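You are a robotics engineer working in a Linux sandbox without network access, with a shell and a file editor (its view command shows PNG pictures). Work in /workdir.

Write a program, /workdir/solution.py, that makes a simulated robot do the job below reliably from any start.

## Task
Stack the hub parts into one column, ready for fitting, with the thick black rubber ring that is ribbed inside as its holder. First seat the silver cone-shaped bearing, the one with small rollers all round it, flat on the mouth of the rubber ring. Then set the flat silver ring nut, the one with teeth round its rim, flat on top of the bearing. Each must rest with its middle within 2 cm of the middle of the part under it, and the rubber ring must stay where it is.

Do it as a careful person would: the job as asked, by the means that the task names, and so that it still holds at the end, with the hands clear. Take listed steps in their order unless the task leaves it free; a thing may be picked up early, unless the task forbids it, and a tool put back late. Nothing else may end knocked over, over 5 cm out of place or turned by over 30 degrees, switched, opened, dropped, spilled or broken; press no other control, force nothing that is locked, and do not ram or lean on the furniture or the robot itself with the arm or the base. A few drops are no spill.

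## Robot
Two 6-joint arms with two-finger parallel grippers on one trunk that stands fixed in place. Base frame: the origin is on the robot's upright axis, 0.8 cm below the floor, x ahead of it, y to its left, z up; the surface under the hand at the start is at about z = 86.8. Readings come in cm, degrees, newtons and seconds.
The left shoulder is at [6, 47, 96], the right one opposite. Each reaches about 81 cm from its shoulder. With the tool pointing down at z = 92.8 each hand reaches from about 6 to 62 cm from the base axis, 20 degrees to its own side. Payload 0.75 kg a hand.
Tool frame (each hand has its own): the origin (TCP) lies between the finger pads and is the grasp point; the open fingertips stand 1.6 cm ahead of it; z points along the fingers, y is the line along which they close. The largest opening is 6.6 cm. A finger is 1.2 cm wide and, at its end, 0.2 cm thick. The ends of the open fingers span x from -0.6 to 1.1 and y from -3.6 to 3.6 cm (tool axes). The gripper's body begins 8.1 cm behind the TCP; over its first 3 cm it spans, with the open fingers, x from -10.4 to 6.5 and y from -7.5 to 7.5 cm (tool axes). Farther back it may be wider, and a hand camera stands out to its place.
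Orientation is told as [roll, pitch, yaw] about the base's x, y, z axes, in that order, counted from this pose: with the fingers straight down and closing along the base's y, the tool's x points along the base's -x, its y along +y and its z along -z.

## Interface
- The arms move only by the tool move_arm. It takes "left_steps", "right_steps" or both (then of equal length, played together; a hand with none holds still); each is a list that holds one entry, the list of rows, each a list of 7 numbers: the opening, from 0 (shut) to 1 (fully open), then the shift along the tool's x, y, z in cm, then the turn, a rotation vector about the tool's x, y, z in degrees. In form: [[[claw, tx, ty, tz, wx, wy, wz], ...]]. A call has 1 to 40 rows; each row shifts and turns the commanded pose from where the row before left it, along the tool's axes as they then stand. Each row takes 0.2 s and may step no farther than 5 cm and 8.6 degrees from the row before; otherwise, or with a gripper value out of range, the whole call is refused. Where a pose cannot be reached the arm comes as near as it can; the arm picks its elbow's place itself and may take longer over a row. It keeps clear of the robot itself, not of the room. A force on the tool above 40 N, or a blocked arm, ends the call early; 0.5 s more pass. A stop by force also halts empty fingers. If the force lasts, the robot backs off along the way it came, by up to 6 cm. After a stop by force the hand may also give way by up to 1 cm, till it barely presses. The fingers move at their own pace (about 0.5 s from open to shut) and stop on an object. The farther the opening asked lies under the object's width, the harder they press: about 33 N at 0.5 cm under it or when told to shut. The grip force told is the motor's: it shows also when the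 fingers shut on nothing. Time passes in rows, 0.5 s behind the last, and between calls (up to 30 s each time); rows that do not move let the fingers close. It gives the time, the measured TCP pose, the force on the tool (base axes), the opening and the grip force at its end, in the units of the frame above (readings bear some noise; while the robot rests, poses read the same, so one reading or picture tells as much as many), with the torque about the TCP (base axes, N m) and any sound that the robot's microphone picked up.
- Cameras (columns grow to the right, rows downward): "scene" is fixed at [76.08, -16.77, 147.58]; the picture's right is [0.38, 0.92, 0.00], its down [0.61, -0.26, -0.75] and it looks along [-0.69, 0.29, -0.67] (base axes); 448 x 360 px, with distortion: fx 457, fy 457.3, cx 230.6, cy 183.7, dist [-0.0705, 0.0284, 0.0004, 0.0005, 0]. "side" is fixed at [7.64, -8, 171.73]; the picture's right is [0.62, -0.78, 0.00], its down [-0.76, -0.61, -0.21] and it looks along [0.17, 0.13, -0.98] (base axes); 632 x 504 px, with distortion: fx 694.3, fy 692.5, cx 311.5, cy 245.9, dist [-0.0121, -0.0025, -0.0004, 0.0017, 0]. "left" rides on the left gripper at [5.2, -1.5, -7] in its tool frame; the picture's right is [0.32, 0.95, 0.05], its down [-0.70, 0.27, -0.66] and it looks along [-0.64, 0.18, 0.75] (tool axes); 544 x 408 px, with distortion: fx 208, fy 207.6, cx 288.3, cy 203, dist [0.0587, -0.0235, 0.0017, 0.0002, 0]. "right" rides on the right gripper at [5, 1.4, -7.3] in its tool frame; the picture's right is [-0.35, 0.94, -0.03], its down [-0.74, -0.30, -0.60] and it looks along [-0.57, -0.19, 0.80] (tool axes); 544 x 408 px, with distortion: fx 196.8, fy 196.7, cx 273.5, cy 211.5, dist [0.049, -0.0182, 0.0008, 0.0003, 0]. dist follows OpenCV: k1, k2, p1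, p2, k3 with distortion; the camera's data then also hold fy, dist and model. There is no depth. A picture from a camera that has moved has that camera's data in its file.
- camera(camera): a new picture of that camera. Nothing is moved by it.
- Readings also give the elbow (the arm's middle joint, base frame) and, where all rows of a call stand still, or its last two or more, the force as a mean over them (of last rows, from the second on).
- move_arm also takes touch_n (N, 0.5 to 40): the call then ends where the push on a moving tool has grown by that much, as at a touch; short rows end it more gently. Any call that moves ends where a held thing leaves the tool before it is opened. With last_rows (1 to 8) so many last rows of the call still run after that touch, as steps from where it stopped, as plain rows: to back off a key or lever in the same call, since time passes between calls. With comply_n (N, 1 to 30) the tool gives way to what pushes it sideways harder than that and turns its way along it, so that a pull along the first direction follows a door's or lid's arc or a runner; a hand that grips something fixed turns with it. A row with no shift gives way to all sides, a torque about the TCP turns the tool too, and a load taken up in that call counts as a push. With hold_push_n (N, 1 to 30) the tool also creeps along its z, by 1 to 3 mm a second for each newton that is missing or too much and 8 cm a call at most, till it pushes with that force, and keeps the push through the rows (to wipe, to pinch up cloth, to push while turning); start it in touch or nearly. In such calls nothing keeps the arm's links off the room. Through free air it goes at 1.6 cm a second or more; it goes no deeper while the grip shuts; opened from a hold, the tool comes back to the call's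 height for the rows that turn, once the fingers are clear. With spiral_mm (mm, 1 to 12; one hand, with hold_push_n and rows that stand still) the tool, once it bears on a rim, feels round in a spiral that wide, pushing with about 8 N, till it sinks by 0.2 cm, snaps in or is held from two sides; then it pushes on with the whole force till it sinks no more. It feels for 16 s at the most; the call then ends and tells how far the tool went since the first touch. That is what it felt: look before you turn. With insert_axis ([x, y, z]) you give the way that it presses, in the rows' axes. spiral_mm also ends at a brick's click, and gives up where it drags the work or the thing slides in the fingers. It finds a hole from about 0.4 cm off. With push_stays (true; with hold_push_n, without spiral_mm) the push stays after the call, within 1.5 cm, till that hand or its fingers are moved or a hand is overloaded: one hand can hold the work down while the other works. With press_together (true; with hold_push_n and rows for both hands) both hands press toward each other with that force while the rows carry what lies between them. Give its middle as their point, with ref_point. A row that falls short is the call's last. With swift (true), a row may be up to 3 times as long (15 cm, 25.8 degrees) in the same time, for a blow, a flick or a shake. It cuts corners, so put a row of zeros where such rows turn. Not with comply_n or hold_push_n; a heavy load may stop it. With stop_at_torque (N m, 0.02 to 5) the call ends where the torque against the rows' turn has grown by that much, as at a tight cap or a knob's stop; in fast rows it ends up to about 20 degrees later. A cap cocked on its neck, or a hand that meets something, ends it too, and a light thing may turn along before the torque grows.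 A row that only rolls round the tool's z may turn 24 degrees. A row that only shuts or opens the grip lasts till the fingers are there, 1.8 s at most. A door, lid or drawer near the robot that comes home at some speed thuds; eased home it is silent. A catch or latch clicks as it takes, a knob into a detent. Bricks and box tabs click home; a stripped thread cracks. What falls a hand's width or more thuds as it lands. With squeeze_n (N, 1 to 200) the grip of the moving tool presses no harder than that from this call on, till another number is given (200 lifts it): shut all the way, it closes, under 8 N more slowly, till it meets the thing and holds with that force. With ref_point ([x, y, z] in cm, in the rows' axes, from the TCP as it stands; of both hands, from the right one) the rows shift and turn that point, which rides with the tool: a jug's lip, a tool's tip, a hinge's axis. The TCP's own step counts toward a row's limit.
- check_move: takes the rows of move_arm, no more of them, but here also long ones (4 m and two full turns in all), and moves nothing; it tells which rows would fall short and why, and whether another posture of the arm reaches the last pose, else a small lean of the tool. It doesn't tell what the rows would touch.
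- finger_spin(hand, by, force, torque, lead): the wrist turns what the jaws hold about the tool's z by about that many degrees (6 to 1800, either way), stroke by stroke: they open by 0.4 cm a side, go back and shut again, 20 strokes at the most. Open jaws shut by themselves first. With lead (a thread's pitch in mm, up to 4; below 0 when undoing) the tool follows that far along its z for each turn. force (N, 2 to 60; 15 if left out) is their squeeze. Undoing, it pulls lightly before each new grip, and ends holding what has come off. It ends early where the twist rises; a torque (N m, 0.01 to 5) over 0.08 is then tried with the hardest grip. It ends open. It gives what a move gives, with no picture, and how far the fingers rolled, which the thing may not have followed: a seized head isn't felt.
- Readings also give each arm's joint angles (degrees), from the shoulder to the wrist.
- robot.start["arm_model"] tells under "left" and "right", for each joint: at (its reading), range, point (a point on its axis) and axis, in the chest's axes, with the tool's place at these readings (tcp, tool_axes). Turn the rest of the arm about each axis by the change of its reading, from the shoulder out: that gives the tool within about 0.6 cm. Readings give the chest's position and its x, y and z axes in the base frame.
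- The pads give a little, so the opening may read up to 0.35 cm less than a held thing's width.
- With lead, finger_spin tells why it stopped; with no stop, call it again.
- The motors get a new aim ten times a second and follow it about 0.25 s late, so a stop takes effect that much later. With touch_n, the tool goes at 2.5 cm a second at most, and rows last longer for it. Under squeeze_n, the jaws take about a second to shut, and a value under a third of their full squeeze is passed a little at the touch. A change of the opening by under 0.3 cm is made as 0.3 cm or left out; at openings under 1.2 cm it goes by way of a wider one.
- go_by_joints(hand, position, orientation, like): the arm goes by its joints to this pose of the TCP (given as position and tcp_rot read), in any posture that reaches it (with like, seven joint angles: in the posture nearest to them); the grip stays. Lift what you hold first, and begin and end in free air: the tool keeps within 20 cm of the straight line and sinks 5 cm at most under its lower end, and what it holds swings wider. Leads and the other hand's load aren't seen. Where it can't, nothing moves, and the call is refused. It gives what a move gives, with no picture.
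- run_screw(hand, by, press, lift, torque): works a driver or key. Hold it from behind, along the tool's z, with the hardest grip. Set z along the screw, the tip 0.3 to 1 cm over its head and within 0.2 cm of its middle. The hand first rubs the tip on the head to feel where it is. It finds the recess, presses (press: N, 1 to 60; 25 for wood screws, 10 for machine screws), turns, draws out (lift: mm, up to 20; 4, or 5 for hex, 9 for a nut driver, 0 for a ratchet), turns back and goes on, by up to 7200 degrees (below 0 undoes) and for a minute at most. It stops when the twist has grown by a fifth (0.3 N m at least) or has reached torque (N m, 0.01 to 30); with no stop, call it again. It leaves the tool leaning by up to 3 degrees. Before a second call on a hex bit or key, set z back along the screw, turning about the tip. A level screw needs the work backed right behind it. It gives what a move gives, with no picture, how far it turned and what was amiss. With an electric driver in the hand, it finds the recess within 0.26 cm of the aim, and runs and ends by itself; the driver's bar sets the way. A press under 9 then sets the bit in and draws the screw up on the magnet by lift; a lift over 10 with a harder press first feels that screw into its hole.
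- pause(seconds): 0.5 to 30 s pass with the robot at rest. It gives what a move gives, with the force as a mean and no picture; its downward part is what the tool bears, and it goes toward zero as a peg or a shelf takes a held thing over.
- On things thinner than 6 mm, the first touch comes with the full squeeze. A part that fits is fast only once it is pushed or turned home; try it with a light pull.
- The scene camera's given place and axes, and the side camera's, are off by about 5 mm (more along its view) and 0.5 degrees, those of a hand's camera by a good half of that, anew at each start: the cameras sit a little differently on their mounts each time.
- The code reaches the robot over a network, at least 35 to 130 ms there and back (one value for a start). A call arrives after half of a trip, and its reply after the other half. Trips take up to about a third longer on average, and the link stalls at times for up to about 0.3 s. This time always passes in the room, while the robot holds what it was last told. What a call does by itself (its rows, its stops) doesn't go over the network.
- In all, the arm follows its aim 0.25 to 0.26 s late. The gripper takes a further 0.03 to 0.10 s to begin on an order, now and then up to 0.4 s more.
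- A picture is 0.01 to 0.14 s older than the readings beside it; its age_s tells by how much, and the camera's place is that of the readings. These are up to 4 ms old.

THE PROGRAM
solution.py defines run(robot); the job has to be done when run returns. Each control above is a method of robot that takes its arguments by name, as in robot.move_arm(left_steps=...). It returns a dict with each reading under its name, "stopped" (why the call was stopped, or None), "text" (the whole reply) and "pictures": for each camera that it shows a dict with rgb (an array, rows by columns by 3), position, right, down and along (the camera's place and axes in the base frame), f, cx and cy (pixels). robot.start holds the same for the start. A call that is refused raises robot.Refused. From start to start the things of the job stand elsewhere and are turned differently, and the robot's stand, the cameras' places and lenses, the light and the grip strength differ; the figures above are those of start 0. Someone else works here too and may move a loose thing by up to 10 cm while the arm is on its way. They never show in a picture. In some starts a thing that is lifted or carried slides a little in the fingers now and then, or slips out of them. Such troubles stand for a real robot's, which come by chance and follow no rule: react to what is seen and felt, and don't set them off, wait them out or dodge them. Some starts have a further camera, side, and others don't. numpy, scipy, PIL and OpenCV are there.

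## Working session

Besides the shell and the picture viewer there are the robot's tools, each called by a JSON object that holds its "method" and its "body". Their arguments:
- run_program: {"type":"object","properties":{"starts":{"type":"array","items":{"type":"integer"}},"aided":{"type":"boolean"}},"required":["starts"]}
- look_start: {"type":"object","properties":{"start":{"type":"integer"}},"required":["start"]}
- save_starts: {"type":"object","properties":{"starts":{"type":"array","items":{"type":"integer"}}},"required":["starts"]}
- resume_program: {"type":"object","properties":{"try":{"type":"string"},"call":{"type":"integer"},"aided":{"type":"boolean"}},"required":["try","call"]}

Start 0 reads:
time: 0.0
left_position: [32.81, 13.42, 104.58]
left_tcp_rot: [0.7, 0.5, -0.1]
left_wrist_force: [0.4, -1.3, 0.5]
left_torque: [0.02, 0.02, -0.02]
left_opening: 6.59
left_gripper_force: 0.0
left_joint angles: [51.4, 14.5, 0.0, 73.5, 0.0, 92.8, 51.3]
left_elbow: [14.3, 36.58, 123.49]
right_position: [33.39, -11.83, 104.68]
right_tcp_rot: [-0.6, 0.4, 0.1]
right_wrist_force: [0.9, 0.4, 1.5]
right_torque: [-0.02, 0.01, 0.0]
right_opening: 6.59
right_gripper_force: 0.1
right_joint angles: [52.1, 17.9, 0.0, 68.4, 0.0, 94.4, 52.0]
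right_elbow: [15.11, -35.29, 122.7]
chest position: [-0.01, 0.01, 96.0]
chest axes: [[1.0, 0.0, 0.0], [0.0, 1.0, 0.0], [0.0, 0.0, 1.0]]
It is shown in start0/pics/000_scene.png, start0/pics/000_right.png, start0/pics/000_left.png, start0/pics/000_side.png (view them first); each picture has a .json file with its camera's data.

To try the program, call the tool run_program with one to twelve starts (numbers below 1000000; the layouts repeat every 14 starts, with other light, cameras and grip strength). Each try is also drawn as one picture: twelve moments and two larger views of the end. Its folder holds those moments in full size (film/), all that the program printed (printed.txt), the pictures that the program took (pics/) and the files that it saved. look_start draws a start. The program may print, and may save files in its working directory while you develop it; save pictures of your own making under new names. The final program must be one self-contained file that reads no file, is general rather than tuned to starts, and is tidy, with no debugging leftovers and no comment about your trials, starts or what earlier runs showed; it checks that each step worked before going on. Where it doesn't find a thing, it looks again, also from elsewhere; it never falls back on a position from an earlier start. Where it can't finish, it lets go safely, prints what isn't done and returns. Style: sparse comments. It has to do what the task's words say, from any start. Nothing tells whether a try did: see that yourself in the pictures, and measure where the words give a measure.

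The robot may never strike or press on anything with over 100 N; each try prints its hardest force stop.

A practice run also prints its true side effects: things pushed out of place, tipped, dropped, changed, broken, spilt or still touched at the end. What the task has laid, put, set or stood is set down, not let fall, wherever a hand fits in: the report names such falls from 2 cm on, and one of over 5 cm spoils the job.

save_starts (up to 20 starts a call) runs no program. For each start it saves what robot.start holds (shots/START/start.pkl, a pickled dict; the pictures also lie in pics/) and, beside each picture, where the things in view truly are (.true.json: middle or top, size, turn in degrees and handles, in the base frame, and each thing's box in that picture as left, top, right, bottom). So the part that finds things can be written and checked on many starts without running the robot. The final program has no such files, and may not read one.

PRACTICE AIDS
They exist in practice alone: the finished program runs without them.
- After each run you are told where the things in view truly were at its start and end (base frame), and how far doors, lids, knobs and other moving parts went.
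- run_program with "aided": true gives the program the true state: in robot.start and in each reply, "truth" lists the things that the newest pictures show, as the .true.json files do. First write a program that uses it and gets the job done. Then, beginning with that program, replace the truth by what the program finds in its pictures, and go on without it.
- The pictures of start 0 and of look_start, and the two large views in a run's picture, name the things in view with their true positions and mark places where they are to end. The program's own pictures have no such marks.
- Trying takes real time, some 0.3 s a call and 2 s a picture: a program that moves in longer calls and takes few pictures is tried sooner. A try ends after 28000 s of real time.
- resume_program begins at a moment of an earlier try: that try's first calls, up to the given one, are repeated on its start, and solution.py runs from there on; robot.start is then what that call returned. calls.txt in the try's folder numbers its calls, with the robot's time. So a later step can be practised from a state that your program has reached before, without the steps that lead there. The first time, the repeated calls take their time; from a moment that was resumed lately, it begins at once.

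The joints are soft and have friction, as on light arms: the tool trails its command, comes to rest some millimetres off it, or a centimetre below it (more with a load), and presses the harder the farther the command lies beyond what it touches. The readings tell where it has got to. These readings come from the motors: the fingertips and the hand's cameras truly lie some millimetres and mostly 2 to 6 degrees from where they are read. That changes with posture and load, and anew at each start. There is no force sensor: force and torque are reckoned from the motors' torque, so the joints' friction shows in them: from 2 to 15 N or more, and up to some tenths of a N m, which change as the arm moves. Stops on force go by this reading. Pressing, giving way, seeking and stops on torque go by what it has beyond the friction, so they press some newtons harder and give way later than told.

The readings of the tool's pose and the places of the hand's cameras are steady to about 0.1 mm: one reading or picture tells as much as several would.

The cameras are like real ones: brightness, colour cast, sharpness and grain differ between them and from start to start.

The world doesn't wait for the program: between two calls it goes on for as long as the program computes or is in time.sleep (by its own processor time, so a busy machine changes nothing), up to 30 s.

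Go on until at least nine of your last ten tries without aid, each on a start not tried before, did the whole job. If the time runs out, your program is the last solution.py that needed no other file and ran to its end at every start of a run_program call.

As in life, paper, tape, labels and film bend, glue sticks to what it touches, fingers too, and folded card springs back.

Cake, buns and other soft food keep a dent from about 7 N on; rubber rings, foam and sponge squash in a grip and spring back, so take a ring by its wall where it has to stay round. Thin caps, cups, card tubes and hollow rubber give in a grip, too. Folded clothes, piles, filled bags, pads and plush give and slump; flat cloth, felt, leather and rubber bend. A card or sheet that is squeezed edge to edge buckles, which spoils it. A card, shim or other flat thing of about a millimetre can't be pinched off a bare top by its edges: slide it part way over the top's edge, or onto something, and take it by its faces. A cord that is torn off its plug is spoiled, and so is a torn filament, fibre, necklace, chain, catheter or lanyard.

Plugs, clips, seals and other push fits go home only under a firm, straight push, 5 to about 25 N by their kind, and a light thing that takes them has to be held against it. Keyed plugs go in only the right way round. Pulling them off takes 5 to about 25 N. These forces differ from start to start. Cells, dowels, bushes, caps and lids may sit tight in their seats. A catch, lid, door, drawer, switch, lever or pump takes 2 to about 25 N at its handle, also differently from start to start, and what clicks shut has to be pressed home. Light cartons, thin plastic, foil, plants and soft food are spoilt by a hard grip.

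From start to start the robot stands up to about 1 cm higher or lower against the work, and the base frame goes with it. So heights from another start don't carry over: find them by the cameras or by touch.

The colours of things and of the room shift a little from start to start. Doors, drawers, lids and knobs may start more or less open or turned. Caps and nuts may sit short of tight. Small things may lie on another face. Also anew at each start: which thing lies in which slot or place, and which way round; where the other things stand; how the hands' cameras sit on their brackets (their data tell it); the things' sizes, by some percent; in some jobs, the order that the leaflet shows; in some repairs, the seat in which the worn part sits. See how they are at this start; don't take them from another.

```bash
cd /workdir; ls -laR . | head -50; cat start0/pics/*.json; nproc; python3 -c "import cv2, scipy, numpy; print(cv2.__version__, scipy.__version__, numpy.__version__)"
```

```text
.:
total 16
drwxr-xr-x  4 agent agent 4096 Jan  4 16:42 .
drwxr-xr-x 22 root  root  4096 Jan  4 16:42 ..
drwxr-xr-x  2 agent agent 4096 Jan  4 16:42 pics
drwxr-xr-x  3 agent agent 4096 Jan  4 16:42 start0

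./pics:
total 8
drwxr-xr-x 2 agent agent 4096 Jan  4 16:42 .
drwxr-xr-x 4 agent agent 4096 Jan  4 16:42 ..

./start0:
total 12
drwxr-xr-x 3 agent agent 4096 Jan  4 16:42 .
drwxr-xr-x 4 agent agent 4096 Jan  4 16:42 ..
drwxr-xr-x 2 agent agent 4096 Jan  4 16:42 pics

./start0/pics:
total 1312
drwxr-xr-x 2 agent agent   4096 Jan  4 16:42 .
drwxr-xr-x 3 agent agent   4096 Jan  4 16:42 ..
-rw-r--r-- 1 agent agent    272 Jan  1  1970 000_left.json
-rw-r--r-- 1 agent agent 344178 Jan  1  1970 000_left.png
-rw-r--r-- 1 agent agent    273 Jan  1  1970 000_right.json
-rw-r--r-- 1 agent agent 360145 Jan  1  1970 000_right.png
-rw-r--r-- 1 agent agent    273 Jan  1  1970 000_scene.json
-rw-r--r-- 1 agent agent 205822 Jan  1  1970 000_scene.png
-rw-r--r-- 1 agent agent    272 Jan  1  1970 000_side.json
-rw-r--r-- 1 agent agent 399487 Jan  1  1970 000_side.png
{"position": [27.51, 11.86, 111.49], "right": [-0.3155, 0.9484, -0.0338], "down": [0.708, 0.2589, 0.657], "along": [0.6318, 0.1832, -0.7531], "f": 208.0, "cx": 288.3, "cy": 203.0, "fy": 207.6, "dist": [0.0587, -0.0235, 0.0017, 0.0002, 0], "model": "radial", "age_s": 0.02}{"position": [28.31, -10.44, 111.92], "right": [0.3517, 0.9359, 0.02], "down": [0.7499, -0.2944, 0.5925], "along": [0.5603, -0.1934, -0.8054], "f": 196.8, "cx": 273.5, "cy": 211.5, "fy": 196.7, "dist": [0.049, -0.0182, 0.0008, 0.0003, 0], "model": "radial", "age_s": 0.043}{"position": [76.08, -16.77, 147.58], "right": [0.3849, 0.9229, 0.0], "down": [0.6146, -0.2563, -0.746], "along": [-0.6885, 0.2872, -0.6659], "f": 457.0, "cx": 230.6, "cy": 183.7, "fy": 457.3, "dist": [-0.0705, 0.0284, 0.0004, 0.0005, 0], "model": "radial", "age_s": 0.051}{"position": [7.64, -8.0, 171.73], "right": [0.622, -0.7831, 0.0], "down": [-0.7648, -0.6075, -0.2145], "along": [0.168, 0.1334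, -0.9767], "f": 694.3, "cx": 311.5, "cy": 245.9, "fy": 692.5, "dist": [-0.0121, -0.0025, -0.0004, 0.0017, 0], "model": "radial", "age_s": 0.047}2
4.12.0 1.16.1 2.3.5
```

View /workdir/start0/pics/000_scene.png

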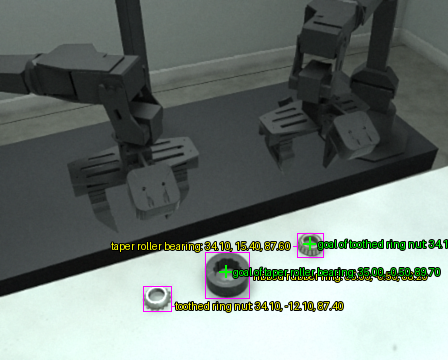

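View /workdir/start0/pics/000_side.png

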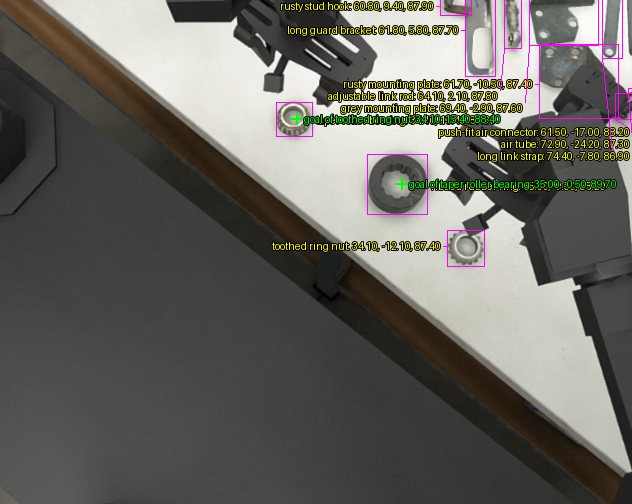

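View /workdir/start0/pics/000_left.png

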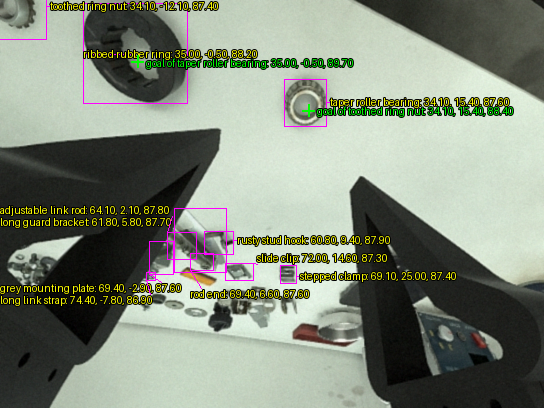

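View /workdir/start0/pics/000_right.png

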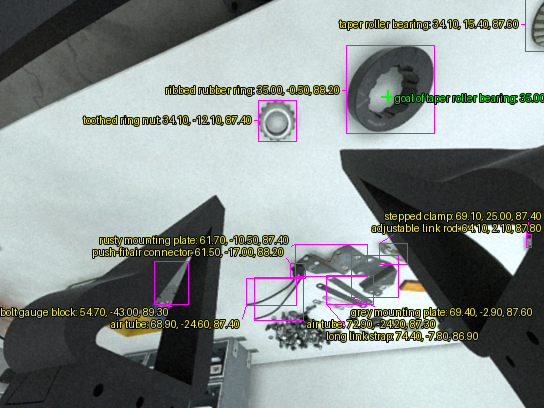

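{"method": "save_starts", "body": {"starts": [0,1,2,3,4,5,6,7,8,9,10,11,12,13,14,15,16,17,18,19]}}

```text
shots/0: start.pkl, pics/000_scene.true.json, pics/000_right.true.json, pics/000_left.true.json, pics/000_side.true.json
shots/1: start.pkl, pics/000_scene.true.json, pics/000_right.true.json, pics/000_left.true.json, pics/000_side.true.json
shots/2: start.pkl, pics/000_scene.true.json, pics/000_right.true.json, pics/000_left.true.json, pics/000_side.true.json
shots/3: start.pkl, pics/000_scene.true.json, pics/000_right.true.json, pics/000_left.true.json, pics/000_side.true.json
shots/4: start.pkl, pics/000_scene.true.json, pics/000_right.true.json, pics/000_left.true.json, pics/000_side.true.json
shots/5: start.pkl, pics/000_scene.true.json, pics/000_right.true.json, pics/000_left.true.json, pics/000_side.true.json
shots/6: start.pkl, pics/000_scene.true.json, pics/000_right.true.json, pics/000_left.true.json, pics/000_side.true.json
shots/7: start.pkl, pics/000_scene.true.json, pics/000_right.true.json, pics/000_left.true.json, pics/000_side.true.json
shots/8: start.pkl, pics/000_scene.true.json, pics/000_right.true.json, pics/000_left.true.json, pics/000_side.true.json
shots/9: start.pkl, pics/000_scene.true.json, pics/000_right.true.json, pics/000_left.true.json, pics/000_side.true.json
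shots/10: start.pkl, pics/000_scene.true.json, pics/000_right.true.json, pics/000_left.true.json, pics/000_side.true.json
shots/11: start.pkl, pics/000_scene.true.json, pics/000_right.true.json, pics/000_left.true.json, pics/000_side.true.json
shots/12: start.pkl, pics/000_scene.true.json, pics/000_right.true.json, pics/000_left.true.json, pics/000_side.true.json
shots/13: start.pkl, pics/000_scene.true.json, pics/000_right.true.json, pics/000_left.true.json, pics/000_side.true.json
shots/14: start.pkl, pics/000_scene.true.json, pics/000_right.true.json, pics/000_left.true.json, pics/000_side.true.json
shots/15: start.pkl, pics/000_scene.true.json, pics/000_right.true.json, pics/000_left.true.json, pics/000_side.true.json
shots/16: start.pkl, pics/000_scene.true.json, pics/000_right.true.json, pics/000_left.true.json, pics/000_side.true.json
shots/17: start.pkl, pics/000_scene.true.json, pics/000_right.true.json, pics/000_left.true.json, pics/000_side.true.json
shots/18: start.pkl, pics/000_scene.true.json, pics/000_right.true.json, pics/000_left.true.json, pics/000_side.true.json
shots/19: start.pkl, pics/000_scene.true.json, pics/000_right.true.json, pics/000_left.true.json, pics/000_side.true.json
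```

```bash
cd /workdir; ls -R shots/0; cat shots/0/pics/000_side.true.json; echo; python3 -c "
import pickle
s=pickle.load(open('shots/0/start.pkl','rb'))
for k,v in s.items():
    if k=='pictures':
        for c,p in v.items(): print(c,{a:(b if a!='rgb' else b.shape) for a,b in p.items()})
    else: print(k,':',v)
"
```

```text
shots/0:
pics
start.pkl

shots/0/pics:
000_left.json
000_left.png
000_left.true.json
000_right.json
000_right.png
000_right.true.json
000_scene.json
000_scene.png
000_scene.true.json
000_side.json
000_side.png
000_side.true.json
{"time_s": 0.0, "things": [{"name": "taper roller bearing", "centre": [34.1, 15.4, 87.6], "size": [4.6, 4.5, 1.5], "yaw": 177.0, "tilt": 0, "foot_top_z": [86.8, 88.3], "box": [276, 102, 312, 136]}, {"name": "ribbed rubber ring", "centre": [35.0, -0.5, 88.2], "size": [7.1, 7.1, 2.8], "yaw": -94.0, "tilt": 0, "foot_top_z": [86.8, 89.6], "box": [367, 154, 427, 214]}, {"name": "toothed ring nut", "centre": [34.1, -12.1, 87.4], "size": [4.4, 4.4, 1.1], "yaw": 120.0, "tilt": 0, "foot_top_z": [86.8, 88.0], "box": [447, 230, 484, 266]}, {"name": "push-fit air connector", "centre": [61.5, -17.0, 88.2], "size": [2.9, 2.9, 1.3], "yaw": 165.0, "tilt": 1, "foot_top_z": [87.5, 88.8], "box": [615, 93, 637, 119]}, {"name": "rusty stud hook", "centre": [60.8, 9.4, 87.9], "size": [5.5, 3.6, 2.2], "yaw": -121.0, "tilt": 3, "foot_top_z": [86.7, 89.2], "box": [440, -16, 471, 15]}, {"name": "rusty mounting plate", "centre": [61.7, -10.5, 87.4], "size": [10.4, 9.5, 1.3], "yaw": -58.0, "tilt": 0, "foot_top_z": [86.8, 88.1], "box": [539, 44, 618, 118]}, {"name": "long guard bracket", "centre": [61.8, 5.8, 87.7], "size": [19.0, 3.7, 1.8], "yaw": -145.0, "tilt": 0, "foot_top_z": [86.8, 88.6], "box": [465, -16, 495, 76]}, {"name": "adjustable link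 rod", "centre": [64.1, 2.1, 87.8], "size": [1.8, 2.2, 10.8], "yaw": 129.0, "tilt": 92, "foot_top_z": [86.5, 89.1], "box": [504, -16, 521, 48]}, {"name": "bolt gauge block", "centre": [54.7, -43.0, 89.3], "size": [11.0, 4.4, 5.0], "yaw": -92.0, "tilt": 0, "foot_top_z": [86.8, 91.8]}, {"name": "grey mounting plate", "centre": [69.4, -2.9, 87.6], "size": [10.1, 9.0, 1.6], "yaw": 45.0, "tilt": 0, "foot_top_z": [86.8, 88.4], "box": [529, -16, 598, 45]}, {"name": "rod end", "centre": [69.4, 6.6, 87.6], "size": [2.4, 1.5, 5.3], "yaw": 129.0, "tilt": 92, "foot_top_z": [86.7, 88.4]}, {"name": "air tube", "centre": [68.9, -24.6, 87.4], "corners": [[71.9, -33.0, 87.1], [62.9, -17.9, 88.1], [62.9, -17.9, 88.1], [71.9, -33.0, 87.1]], "top_z": 88.1}, {"name": "stepped clamp", "centre": [69.1, 25.0, 87.4], "size": [7.1, 3.6, 1.3], "yaw": 23.0, "tilt": 1, "foot_top_z": [86.7, 88.1]}, {"name": "slide clip", "centre": [72.0, 14.6, 87.3], "size": [6.3, 4.3, 1.0], "yaw": -147.0, "tilt": 1, "foot_top_z": [86.8, 87.8]}, {"name": "air tube", "centre": [72.9, -24.2, 87.3], "corners": [[79.6, -34.1, 87.1], [63.2, -16.6, 88.1], [63.2, -16.6, 88.1], [79.6, -34.1, 87.1]], "top_z": 88.1, "box": [628, 88, 641, 96]}, {"name": "long link strap", "centre": [74.4, -7.8, 86.9], "size": [16.7, 1.7, 0.2], "yaw": -151.0, "tilt": 0, "foot_top_z": [86.8, 87.0], "box": [602, -16, 622, 58]}]}
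stopped : None
text : time: 0.0
left_position: [32.81, 13.42, 104.58]
left_tcp_rot: [0.7, 0.5, -0.1]
left_wrist_force: [0.4, -1.3, 0.5]
left_torque: [0.02, 0.02, -0.02]
left_opening: 6.59
left_gripper_force: 0.0
left_joint angles: [51.4, 14.5, 0.0, 73.5, 0.0, 92.8, 51.3]
left_elbow: [14.3, 36.58, 123.49]
right_position: [33.39, -11.83, 104.68]
right_tcp_rot: [-0.6, 0.4, 0.1]
right_wrist_force: [0.9, 0.4, 1.5]
right_torque: [-0.02, 0.01, 0.0]
right_opening: 6.59
right_gripper_force: 0.1
right_joint angles: [52.1, 17.9, 0.0, 68.4, 0.0, 94.4, 52.0]
right_elbow: [15.11, -35.29, 122.7]
chest position: [-0.01, 0.01, 96.0]
chest axes: [[1.0, 0.0, 0.0], [0.0, 1.0, 0.0], [0.0, 0.0, 1.0]]
time : 0.0
left_position : [32.81, 13.42, 104.58]
left_tcp_rot : [0.7, 0.5, -0.1]
left_wrist_force : [0.4, -1.3, 0.5]
left_torque : [0.02, 0.02, -0.02]
left_opening : 6.59
left_gripper_force : 0.0
left_joint angles : [51.4, 14.5, 0.0, 73.5, 0.0, 92.8, 51.3]
left_elbow : [14.3, 36.58, 123.49]
right_position : [33.39, -11.83, 104.68]
right_tcp_rot : [-0.6, 0.4, 0.1]
right_wrist_force : [0.9, 0.4, 1.5]
right_torque : [-0.02, 0.01, 0.0]
right_opening : 6.59
right_gripper_force : 0.1
right_joint angles : [52.1, 17.9, 0.0, 68.4, 0.0, 94.4, 52.0]
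right_elbow : [15.11, -35.29, 122.7]
chest position : [-0.01, 0.01, 96.0]
chest axes : [[1.0, 0.0, 0.0], [0.0, 1.0, 0.0], [0.0, 0.0, 1.0]]
scene {'position': array([ 76.08, -16.77, 147.58]), 'right': array([0.3849, 0.9229, 0.    ]), 'down': array([ 0.6146, -0.2563, -0.746 ]), 'along': array([-0.6885,  0.2872, -0.6659]), 'f': 457.0, 'cx': 230.6, 'cy': 183.7, 'fy': 457.3, 'dist': array([-0.0705,  0.0284,  0.0004,  0.0005,  0.    ]), 'model': 'radial', 'age_s': 0.051, 'rgb': (360, 448, 3)}
right {'position': array([ 28.31, -10.44, 111.92]), 'right': array([0.3517, 0.9359, 0.02  ]), 'down': array([ 0.7499, -0.2944,  0.5925]), 'along': array([ 0.5603, -0.1934, -0.8054]), 'f': 196.8, 'cx': 273.5, 'cy': 211.5, 'fy': 196.7, 'dist': array([ 0.049 , -0.0182,  0.0008,  0.0003,  0.    ]), 'model': 'radial', 'age_s': 0.043, 'rgb': (408, 544, 3)}
left {'position': array([ 27.51,  11.86, 111.49]), 'right': array([-0.3155,  0.9484, -0.0338]), 'down': array([0.708 , 0.2589, 0.657 ]), 'along': array([ 0.6318,  0.1832, -0.7531]), 'f': 208.0, 'cx': 288.3, 'cy': 203.0, 'fy': 207.6, 'dist': array([ 0.0587, -0.0235,  0.0017,  0.0002,  0.    ]), 'model': 'radial', 'age_s': 0.02, 'rgb': (408, 544, 3)}
side {'position': array([  7.64,  -8.  , 171.73]), 'right': array([ 0.622 , -0.7831,  0.    ]), 'down': array([-0.7648, -0.6075, -0.2145]), 'along': array([ 0.168 ,  0.1334, -0.9767]), 'f': 694.3, 'cx': 311.5, 'cy': 245.9, 'fy': 692.5, 'dist': array([-0.0121, -0.0025, -0.0004,  0.0017,  0.    ]), 'model': 'radial', 'age_s': 0.047, 'rgb': (504, 632, 3)}
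arm_model : {'left': {'at': [51.42, 14.54, 0.0, 73.51, 0.01, 92.82, 51.31], 'range': [[-175.0, 175.0], [-104.0, 70.0], [0.0, 0.0], [2.0, 178.0], [-175.0, 175.0], [-105.0, 126.0], [-175.0, 175.0]], 'point': [[6.0, 47.0, -4.8], [6.0, 47.0, 0.0], [6.0, 47.0, 0.0], [14.29, 36.6, 27.54], [26.76, 20.98, 28.22], [32.99, 13.17, 28.56], [32.89, 13.29, 18.09]], 'axis': [[0.0, 0.0, -1.0], [0.7817, 0.6236, 0.0], [0.0, 0.0, 0.0], [0.7817, 0.6236, 0.0], [-0.6233, 0.7813, -0.034], [0.7817, 0.6236, -0.0002], [0.0097, -0.0118, 0.9999]], 'slides': [False, False, False, False, False, False, False], 'tcp': [32.8, 13.4, 8.59], 'tool_axes': [[-1.0, 0.0011, 0.0089], [0.0012, 0.9999, 0.0118], [-0.0089, 0.0118, -0.9999]]}, 'right': {'at': [52.09, 17.91, 0.0, 68.39, 0.01, 94.43, 51.96], 'range': [[-175.0, 175.0], [-104.0, 70.0], [0.0, 0.0], [2.0, 178.0], [-175.0, 175.0], [-105.0, 126.0], [-175.0, 175.0]], 'point': [[6.0, -47.0, -4.81], [6.0, -47.0, 0.0], [6.0, -47.0, 0.0], [15.15, -35.25, 26.72], [27.41, -19.5, 28.01], [33.54, -11.63, 28.65], [33.46, -11.73, 18.18]], 'axis': [[0.0, 0.0, 1.0], [-0.789, 0.6144, 0.0], [0.0, 0.0, 0.0], [-0.789, 0.6144, 0.0], [0.6131, 0.7874, 0.0645], [-0.789, 0.6144, 0.0002], [-0.008, -0.01, -0.9999]], 'slides': [False, False, False, False, False, False, False], 'tcp': [33.39, -11.83, 8.68], 'tool_axes': [[-1.0, -0.0016, 0.0072], [-0.0016, 0.9999, -0.01], [-0.0072, -0.01, -0.9999]]}}
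```

```bash
cd /workdir; python3 -c "
import pickle,json,glob
for i in range(20):
    s=pickle.load(open(f'shots/{i}/start.pkl','rb'))
    T={}
    vis={}
    for f in glob.glob(f'shots/{i}/pics/*.true.json'):
        d=json.load(open(f))
        if isinstance(d,dict): d=d.get('things',d)
        for t in d:
            T[t['name']]=t
            vis.setdefault(t['name'],[]).append(f.split('_')[-1].split('.')[0])
    print(i,list(s['pictures']),s['left_position'],s['right_position'],s['pictures']['scene']['position'],s['pictures'].get('side',{}).get('position'))
    for n,t in T.items():
        if any(w in n for w in ['ring','bearing']): print('   ',{k:v for k,v in t.items() if k!='box'},vis[n])
"
```

```text
0 ['scene', 'right', 'left', 'side'] [32.81, 13.42, 104.58] [33.39, -11.83, 104.68] [ 76.08 -16.77 147.58] [  7.64  -8.   171.73]
    {'name': 'taper roller bearing', 'centre': [34.1, 15.4, 87.6], 'size': [4.6, 4.5, 1.5], 'yaw': 177.0, 'tilt': 0, 'foot_top_z': [86.8, 88.3]} ['side', 'scene', 'right', 'left']
    {'name': 'ribbed rubber ring', 'centre': [35.0, -0.5, 88.2], 'size': [7.1, 7.1, 2.8], 'yaw': -94.0, 'tilt': 0, 'foot_top_z': [86.8, 89.6]} ['side', 'scene', 'right', 'left']
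    {'name': 'toothed ring nut', 'centre': [34.1, -12.1, 87.4], 'size': [4.4, 4.4, 1.1], 'yaw': 120.0, 'tilt': 0, 'foot_top_z': [86.8, 88.0]} ['side', 'scene', 'right', 'left']
1 ['scene', 'right', 'left', 'side'] [31.49, 16.37, 104.36] [33.7, -10.86, 104.22] [ 88.36  32.95 150.35] [  6.81  12.81 211.62]
    {'name': 'taper roller bearing', 'centre': [50.0, 18.8, 87.2], 'size': [4.6, 4.5, 1.5], 'yaw': -65.0, 'tilt': 0, 'foot_top_z': [86.5, 87.9]} ['side', 'scene', 'right', 'left']
    {'name': 'ribbed rubber ring', 'centre': [36.1, 4.2, 87.8], 'size': [7.1, 7.1, 2.8], 'yaw': 60.0, 'tilt': 0, 'foot_top_z': [86.4, 89.2]} ['side', 'scene', 'right', 'left']
    {'name': 'toothed ring nut', 'centre': [53.8, -10.3, 87.0], 'size': [4.4, 4.4, 1.1], 'yaw': 132.0, 'tilt': 0, 'foot_top_z': [86.4, 87.6]} ['side', 'scene', 'right', 'left']
2 ['scene', 'right', 'left', 'side'] [34.65, 23.54, 108.52] [33.33, -11.84, 104.72] [ -8.74  38.46 151.08] [4.598e+01 7.000e-02 1.720e+02]
    {'name': 'taper roller bearing', 'centre': [40.1, 15.7, 87.6], 'size': [4.6, 4.5, 1.5], 'yaw': -34.0, 'tilt': 0, 'foot_top_z': [86.9, 88.4]} ['side', 'scene', 'right', 'left']
    {'name': 'ribbed rubber ring', 'centre': [41.5, 3.4, 88.3], 'size': [7.1, 7.1, 2.8], 'yaw': 47.0, 'tilt': 0, 'foot_top_z': [86.9, 89.7]} ['side', 'scene', 'right', 'left']
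    {'name': 'toothed ring nut', 'centre': [41.6, -7.4, 87.4], 'size': [4.4, 4.4, 1.1], 'yaw': 126.0, 'tilt': 0, 'foot_top_z': [86.9, 88.0]} ['side', 'scene', 'right', 'left']
3 ['scene', 'right', 'left', 'side'] [30.83, 17.39, 108.1] [33.68, -10.91, 104.4] [ 90.13  -9.52 148.29] [ 11.99  -1.82 172.86]
    {'name': 'taper roller bearing', 'centre': [38.5, 14.7, 87.3], 'size': [4.6, 4.5, 1.5], 'yaw': 11.0, 'tilt': 0, 'foot_top_z': [86.6, 88.0]} ['side', 'scene', 'right', 'left']
    {'name': 'ribbed rubber ring', 'centre': [37.1, 1.9, 88.0], 'size': [7.1, 7.1, 2.8], 'yaw': 80.0, 'tilt': 0, 'foot_top_z': [86.6, 89.4]} ['side', 'scene', 'right', 'left']
    {'name': 'toothed ring nut', 'centre': [52.9, -5.4, 87.1], 'size': [4.4, 4.4, 1.1], 'yaw': 82.0, 'tilt': 0, 'foot_top_z': [86.6, 87.7]} ['side', 'scene', 'right', 'left']
4 ['scene', 'right', 'left', 'side'] [33.05, 71.34, 102.24] [25.85, -13.12, 111.12] [ 12.93  90.83 170.06] [ 21.09  29.43 197.45]
    {'name': 'taper roller bearing', 'centre': [47.6, 17.1, 86.3], 'size': [4.6, 4.5, 1.5], 'yaw': 30.0, 'tilt': 0, 'foot_top_z': [85.5, 87.0]} ['side', 'scene', 'right', 'left']
    {'name': 'ribbed rubber ring', 'centre': [35.7, -1.1, 86.9], 'size': [7.1, 7.1, 2.8], 'yaw': 40.0, 'tilt': 0, 'foot_top_z': [85.5, 88.3]} ['side', 'scene', 'right', 'left']
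    {'name': 'toothed ring nut', 'centre': [45.5, -17.9, 86.1], 'size': [4.4, 4.4, 1.1], 'yaw': -9.0, 'tilt': 0, 'foot_top_z': [85.5, 86.7]} ['side', 'scene', 'right', 'left']
    {'name': 'scouring pad', 'centre': [35.3, 73.5, 86.0], 'corners': [[41.7, 67.2, 86.1], [38.6, 81.7, 86.0], [29.0, 79.7, 86.1], [32.0, 65.2, 86.0]], 'top_z': 86.5} ['side', 'scene', 'right', 'left']
5 ['scene', 'right', 'left', 'side'] [37.43, 23.64, 105.44] [34.22, -8.91, 102.75] [ 71.74  41.09 150.1 ] [  5.05  -0.76 168.86]
    {'name': 'taper roller bearing', 'centre': [47.2, 19.6, 85.8], 'size': [4.6, 4.5, 1.5], 'yaw': 53.0, 'tilt': 0, 'foot_top_z': [85.1, 86.6]} ['side', 'scene', 'right', 'left']
    {'name': 'ribbed rubber ring', 'centre': [39.5, 4.7, 86.5], 'size': [7.1, 7.1, 2.8], 'yaw': -91.0, 'tilt': 0, 'foot_top_z': [85.1, 87.9]} ['side', 'scene', 'right', 'left']
    {'name': 'toothed ring nut', 'centre': [37.3, -10.1, 85.6], 'size': [4.4, 4.4, 1.1], 'yaw': -88.0, 'tilt': 0, 'foot_top_z': [85.1, 86.2]} ['side', 'scene', 'right', 'left']
6 ['scene', 'right', 'left', 'side'] [31.4, 27.65, 116.14] [28.97, 0.93, 104.38] [ 82.36  44.39 141.94] [  9.47   6.12 168.68]
    {'name': 'taper roller bearing', 'centre': [38.6, 28.6, 87.5], 'size': [4.6, 4.5, 1.5], 'yaw': 72.0, 'tilt': 0, 'foot_top_z': [86.8, 88.2]} ['side', 'scene', 'right', 'left']
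    {'name': 'ribbed rubber ring', 'centre': [38.0, 13.8, 88.1], 'size': [7.1, 7.1, 2.8], 'yaw': 153.0, 'tilt': 0, 'foot_top_z': [86.7, 89.5]} ['side', 'scene', 'right', 'left']
    {'name': 'toothed ring nut', 'centre': [47.4, 8.9, 87.3], 'size': [4.4, 4.4, 1.1], 'yaw': 88.0, 'tilt': 0, 'foot_top_z': [86.7, 87.9]} ['side', 'scene', 'right', 'left']
7 ['scene', 'right', 'left', 'side'] [28.12, 7.29, 108.53] [31.83, -15.44, 106.74] [ 59.34  50.66 143.85] [ 46.08 -29.55 174.81]
    {'name': 'taper roller bearing', 'centre': [32.9, 8.0, 86.1], 'size': [4.6, 4.5, 1.5], 'yaw': 55.0, 'tilt': 0, 'foot_top_z': [85.4, 86.8]} ['side', 'scene', 'right', 'left']
    {'name': 'ribbed rubber ring', 'centre': [42.0, 4.3, 86.8], 'size': [7.1, 7.1, 2.8], 'yaw': 123.0, 'tilt': 0, 'foot_top_z': [85.4, 88.2]} ['side', 'scene', 'right', 'left']
    {'name': 'toothed ring nut', 'centre': [46.5, -26.4, 85.9], 'size': [4.4, 4.4, 1.1], 'yaw': 103.0, 'tilt': 0, 'foot_top_z': [85.4, 86.5]} ['side', 'scene', 'right', 'left']
8 ['scene', 'right', 'left', 'side'] [37.73, 30.46, 108.89] [28.58, -4.99, 106.17] [ 82.68   5.67 156.28] [ 20.96  -3.41 180.55]
    {'name': 'taper roller bearing', 'centre': [28.4, 24.1, 86.8], 'size': [4.6, 4.5, 1.5], 'yaw': 35.0, 'tilt': 0, 'foot_top_z': [86.1, 87.6]} ['side', 'scene', 'right', 'left']
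    {'name': 'ribbed rubber ring', 'centre': [36.7, 13.1, 87.5], 'size': [7.1, 7.1, 2.8], 'yaw': -61.0, 'tilt': 0, 'foot_top_z': [86.1, 88.9]} ['side', 'scene', 'right', 'left']
    {'name': 'toothed ring nut', 'centre': [44.3, -12.5, 86.6], 'size': [4.4, 4.4, 1.1], 'yaw': 166.0, 'tilt': 0, 'foot_top_z': [86.1, 87.2]} ['side', 'scene', 'right', 'left']
9 ['scene', 'right', 'left', 'side'] [32.93, 13.17, 105.88] [31.81, -15.53, 103.24] [ 88.2   26.41 149.01] [ 45.77 -15.41 173.36]
    {'name': 'taper roller bearing', 'centre': [46.6, 18.4, 86.1], 'size': [4.6, 4.5, 1.5], 'yaw': 2.0, 'tilt': 0, 'foot_top_z': [85.4, 86.9]} ['side', 'scene', 'right', 'left']
    {'name': 'ribbed rubber ring', 'centre': [44.4, -2.1, 86.8], 'size': [7.1, 7.1, 2.8], 'yaw': -152.0, 'tilt': 0, 'foot_top_z': [85.4, 88.2]} ['side', 'scene', 'right', 'left']
    {'name': 'toothed ring nut', 'centre': [48.1, -15.2, 86.0], 'size': [4.4, 4.4, 1.1], 'yaw': 146.0, 'tilt': 0, 'foot_top_z': [85.4, 86.5]} ['side', 'scene', 'right', 'left']
10 ['scene', 'right', 'left', 'side'] [36.9, 19.72, 103.12] [33.33, -11.74, 103.07] [ 73.02  29.96 159.53] [ 19.16  48.74 203.16]
    {'name': 'taper roller bearing', 'centre': [49.8, 24.7, 86.0], 'size': [4.6, 4.5, 1.5], 'yaw': 144.0, 'tilt': 0, 'foot_top_z': [85.3, 86.8]} ['side', 'scene', 'right', 'left']
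    {'name': 'ribbed rubber ring', 'centre': [33.2, -6.3, 86.7], 'size': [7.1, 7.1, 2.8], 'yaw': 89.0, 'tilt': 0, 'foot_top_z': [85.3, 88.1]} ['side', 'scene', 'right', 'left']
    {'name': 'toothed ring nut', 'centre': [42.2, -11.7, 85.8], 'size': [4.4, 4.4, 1.1], 'yaw': 2.0, 'tilt': 0, 'foot_top_z': [85.3, 86.4]} ['side', 'scene', 'right', 'left']
11 ['scene', 'right', 'left', 'side'] [31.4, 16.46, 106.92] [26.71, -11.36, 106.59] [-41.31  65.12 161.75] [ 48.5   -6.22 177.82]
    {'name': 'taper roller bearing', 'centre': [36.1, 20.2, 87.2], 'size': [4.6, 4.5, 1.5], 'yaw': -159.0, 'tilt': 0, 'foot_top_z': [86.4, 87.9]} ['side', 'scene', 'right', 'left']
    {'name': 'ribbed rubber ring', 'centre': [40.0, 5.7, 87.8], 'size': [7.1, 7.1, 2.8], 'yaw': -44.0, 'tilt': 0, 'foot_top_z': [86.4, 89.2]} ['side', 'scene', 'right', 'left']
    {'name': 'toothed ring nut', 'centre': [47.5, -16.7, 87.0], 'size': [4.4, 4.4, 1.1], 'yaw': -164.0, 'tilt': 0, 'foot_top_z': [86.4, 87.6]} ['side', 'scene', 'right', 'left']
12 ['scene', 'right', 'left', 'side'] [42.23, 31.85, 106.52] [27.57, -9.03, 110.12] [  1.03 -41.19 159.22] [ 13.3   22.05 178.65]
    {'name': 'taper roller bearing', 'centre': [36.6, 24.0, 86.9], 'size': [4.6, 4.5, 1.5], 'yaw': -146.0, 'tilt': 0, 'foot_top_z': [86.2, 87.6]} ['side', 'scene', 'right', 'left']
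    {'name': 'ribbed rubber ring', 'centre': [34.7, 8.1, 87.5], 'size': [7.1, 7.1, 2.8], 'yaw': 124.0, 'tilt': 0, 'foot_top_z': [86.1, 88.9]} ['side', 'scene', 'right', 'left']
    {'name': 'toothed ring nut', 'centre': [46.4, -14.1, 86.7], 'size': [4.4, 4.4, 1.1], 'yaw': 171.0, 'tilt': 0, 'foot_top_z': [86.1, 87.3]} ['side', 'scene', 'right', 'left']
13 ['scene', 'right', 'left', 'side'] [38.53, 23.57, 104.03] [34.16, -9.41, 103.92] [ 88.63 -17.1  143.24] [ 14.71   3.34 176.49]
    {'name': 'taper roller bearing', 'centre': [45.0, 22.9, 86.9], 'size': [4.6, 4.5, 1.5], 'yaw': 17.0, 'tilt': 0, 'foot_top_z': [86.2, 87.7]} ['side', 'scene', 'right', 'left']
    {'name': 'ribbed rubber ring', 'centre': [37.1, 12.5, 87.6], 'size': [7.1, 7.1, 2.8], 'yaw': -64.0, 'tilt': 0, 'foot_top_z': [86.2, 89.0]} ['side', 'scene', 'right', 'left']
    {'name': 'toothed ring nut', 'centre': [34.2, -14.7, 86.8], 'size': [4.4, 4.4, 1.1], 'yaw': 151.0, 'tilt': 0, 'foot_top_z': [86.2, 87.3]} ['side', 'scene', 'right', 'left']
14 ['scene', 'right', 'left', 'side'] [31.05, 17.06, 111.45] [31.66, -15.9, 108.95] [ 70.26 -27.85 147.91] [ 11.71   9.16 172.43]
    {'name': 'taper roller bearing', 'centre': [34.1, 15.4, 87.6], 'size': [4.6, 4.5, 1.5], 'yaw': 177.0, 'tilt': 0, 'foot_top_z': [86.8, 88.3]} ['side', 'scene', 'right', 'left']
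    {'name': 'ribbed rubber ring', 'centre': [35.0, -0.5, 88.2], 'size': [7.1, 7.1, 2.8], 'yaw': -94.0, 'tilt': 0, 'foot_top_z': [86.8, 89.6]} ['side', 'scene', 'right', 'left']
    {'name': 'toothed ring nut', 'centre': [34.1, -12.1, 87.4], 'size': [4.4, 4.4, 1.1], 'yaw': 120.0, 'tilt': 0, 'foot_top_z': [86.8, 88.0]} ['side', 'scene', 'right', 'left']
15 ['scene', 'right', 'left', 'side'] [30.47, 74.21, 109.17] [26.9, -10.97, 109.16] [ 95.37 -23.79 154.31] [ 15.04  31.03 197.44]
    {'name': 'taper roller bearing', 'centre': [50.0, 18.8, 87.2], 'size': [4.6, 4.5, 1.5], 'yaw': -65.0, 'tilt': 0, 'foot_top_z': [86.5, 87.9]} ['side', 'scene', 'right', 'left']
    {'name': 'ribbed rubber ring', 'centre': [36.1, 4.2, 87.8], 'size': [7.1, 7.1, 2.8], 'yaw': 60.0, 'tilt': 0, 'foot_top_z': [86.4, 89.2]} ['side', 'scene', 'right', 'left']
    {'name': 'toothed ring nut', 'centre': [53.8, -10.3, 87.0], 'size': [4.4, 4.4, 1.1], 'yaw': 132.0, 'tilt': 0, 'foot_top_z': [86.4, 87.6]} ['side', 'scene', 'right', 'left']
    {'name': 'scouring pad', 'centre': [42.0, 78.0, 87.0], 'corners': [[48.2, 71.7, 87.0], [45.4, 86.3, 86.9], [35.7, 84.4, 87.0], [38.6, 69.8, 86.9]], 'top_z': 87.4} ['side', 'scene', 'right', 'left']
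16 ['scene', 'right', 'left', 'side'] [32.38, 14.46, 104.76] [33.88, -10.28, 104.71] [ 86.4   17.97 142.58] [ 36.52  -7.96 171.49]
    {'name': 'taper roller bearing', 'centre': [40.1, 15.7, 87.6], 'size': [4.6, 4.5, 1.5], 'yaw': -34.0, 'tilt': 0, 'foot_top_z': [86.9, 88.4]} ['side', 'scene', 'right', 'left']
    {'name': 'ribbed rubber ring', 'centre': [41.5, 3.4, 88.3], 'size': [7.1, 7.1, 2.8], 'yaw': 47.0, 'tilt': 0, 'foot_top_z': [86.9, 89.7]} ['side', 'scene', 'right', 'left']
    {'name': 'toothed ring nut', 'centre': [41.6, -7.4, 87.4], 'size': [4.4, 4.4, 1.1], 'yaw': 126.0, 'tilt': 0, 'foot_top_z': [86.9, 88.0]} ['side', 'scene', 'right', 'left']
17 ['scene', 'right', 'left', 'side'] [26.4, 11.88, 110.21] [33.79, -10.53, 104.36] [ 72.09 -31.21 155.13] [ 24.6    1.15 175.7 ]
    {'name': 'taper roller bearing', 'centre': [38.5, 14.7, 87.3], 'size': [4.6, 4.5, 1.5], 'yaw': 11.0, 'tilt': 0, 'foot_top_z': [86.6, 88.0]} ['side', 'scene', 'right', 'left']
    {'name': 'ribbed rubber ring', 'centre': [37.1, 1.9, 88.0], 'size': [7.1, 7.1, 2.8], 'yaw': 80.0, 'tilt': 0, 'foot_top_z': [86.6, 89.4]} ['side', 'scene', 'right', 'left']
    {'name': 'toothed ring nut', 'centre': [52.9, -5.4, 87.1], 'size': [4.4, 4.4, 1.1], 'yaw': 82.0, 'tilt': 0, 'foot_top_z': [86.6, 87.7]} ['side', 'scene', 'right', 'left']
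18 ['scene', 'right', 'left', 'side'] [32.3, 14.56, 103.43] [32.18, -14.76, 103.37] [ 99.25 -61.97 162.5 ] [ 24.13  21.9  173.89]
    {'name': 'taper roller bearing', 'centre': [47.6, 17.1, 86.3], 'size': [4.6, 4.5, 1.5], 'yaw': 30.0, 'tilt': 0, 'foot_top_z': [85.5, 87.0]} ['side', 'scene', 'right', 'left']
    {'name': 'ribbed rubber ring', 'centre': [35.7, -1.1, 86.9], 'size': [7.1, 7.1, 2.8], 'yaw': 40.0, 'tilt': 0, 'foot_top_z': [85.5, 88.3]} ['side', 'scene', 'right', 'left']
    {'name': 'toothed ring nut', 'centre': [45.5, -17.9, 86.1], 'size': [4.4, 4.4, 1.1], 'yaw': -9.0, 'tilt': 0, 'foot_top_z': [85.5, 86.7]} ['side', 'scene', 'right', 'left']
19 ['scene', 'right', 'left', 'side'] [31.76, 15.65, 102.87] [27.1, -10.28, 108.95] [ 76.44  36.18 148.71] [ 50.02  28.54 204.55]
    {'name': 'taper roller bearing', 'centre': [47.2, 19.6, 85.8], 'size': [4.6, 4.5, 1.5], 'yaw': 53.0, 'tilt': 0, 'foot_top_z': [85.1, 86.6]} ['side', 'scene', 'right', 'left']
    {'name': 'ribbed rubber ring', 'centre': [39.5, 4.7, 86.5], 'size': [7.1, 7.1, 2.8], 'yaw': -91.0, 'tilt': 0, 'foot_top_z': [85.1, 87.9]} ['side', 'scene', 'right', 'left']
    {'name': 'toothed ring nut', 'centre': [37.3, -10.1, 85.6], 'size': [4.4, 4.4, 1.1], 'yaw': -88.0, 'tilt': 0, 'foot_top_z': [85.1, 86.2]} ['side', 'scene', 'right', 'left']
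```

```bash
cd /workdir; mkdir -p dev; cat > dev/mont.py <<'E'
import pickle,sys,numpy as np,cv2
def mont(ims,cols,w=480,h=380):
    out=[]
    for im,l in ims:
        s=min(w/im.shape[1],h/im.shape[0])
        r=cv2.resize(im,None,fx=s,fy=s,interpolation=cv2.INTER_AREA if s<1 else cv2.INTER_CUBIC)
        c=np.zeros((h,w,3),np.uint8); c[:r.shape[0],:r.shape[1]]=r[:h,:w]
        cv2.putText(c,l,(4,16),0,0.55,(255,255,0),1); out.append(c)
    while len(out)%cols: out.append(np.zeros((h,w,3),np.uint8))
    return np.vstack([np.hstack(out[i:i+cols]) for i in range(0,len(out),cols)])
if __name__=='__main__':
    for cam in ['scene','side','left','right']:
        ims=[]
        for i in range(20):
            s=pickle.load(open(f'shots/{i}/start.pkl','rb'))
            if cam in s['pictures']: ims.append((s['pictures'][cam]['rgb'],f'{i} {s["pictures"][cam]["rgb"].shape[:2]}'))
        cv2.imwrite(f'dev/m_{cam}.png',mont(ims,5,400,310)[...,::-1])
E
python3 dev/mont.py
```

```text
(no output)
```

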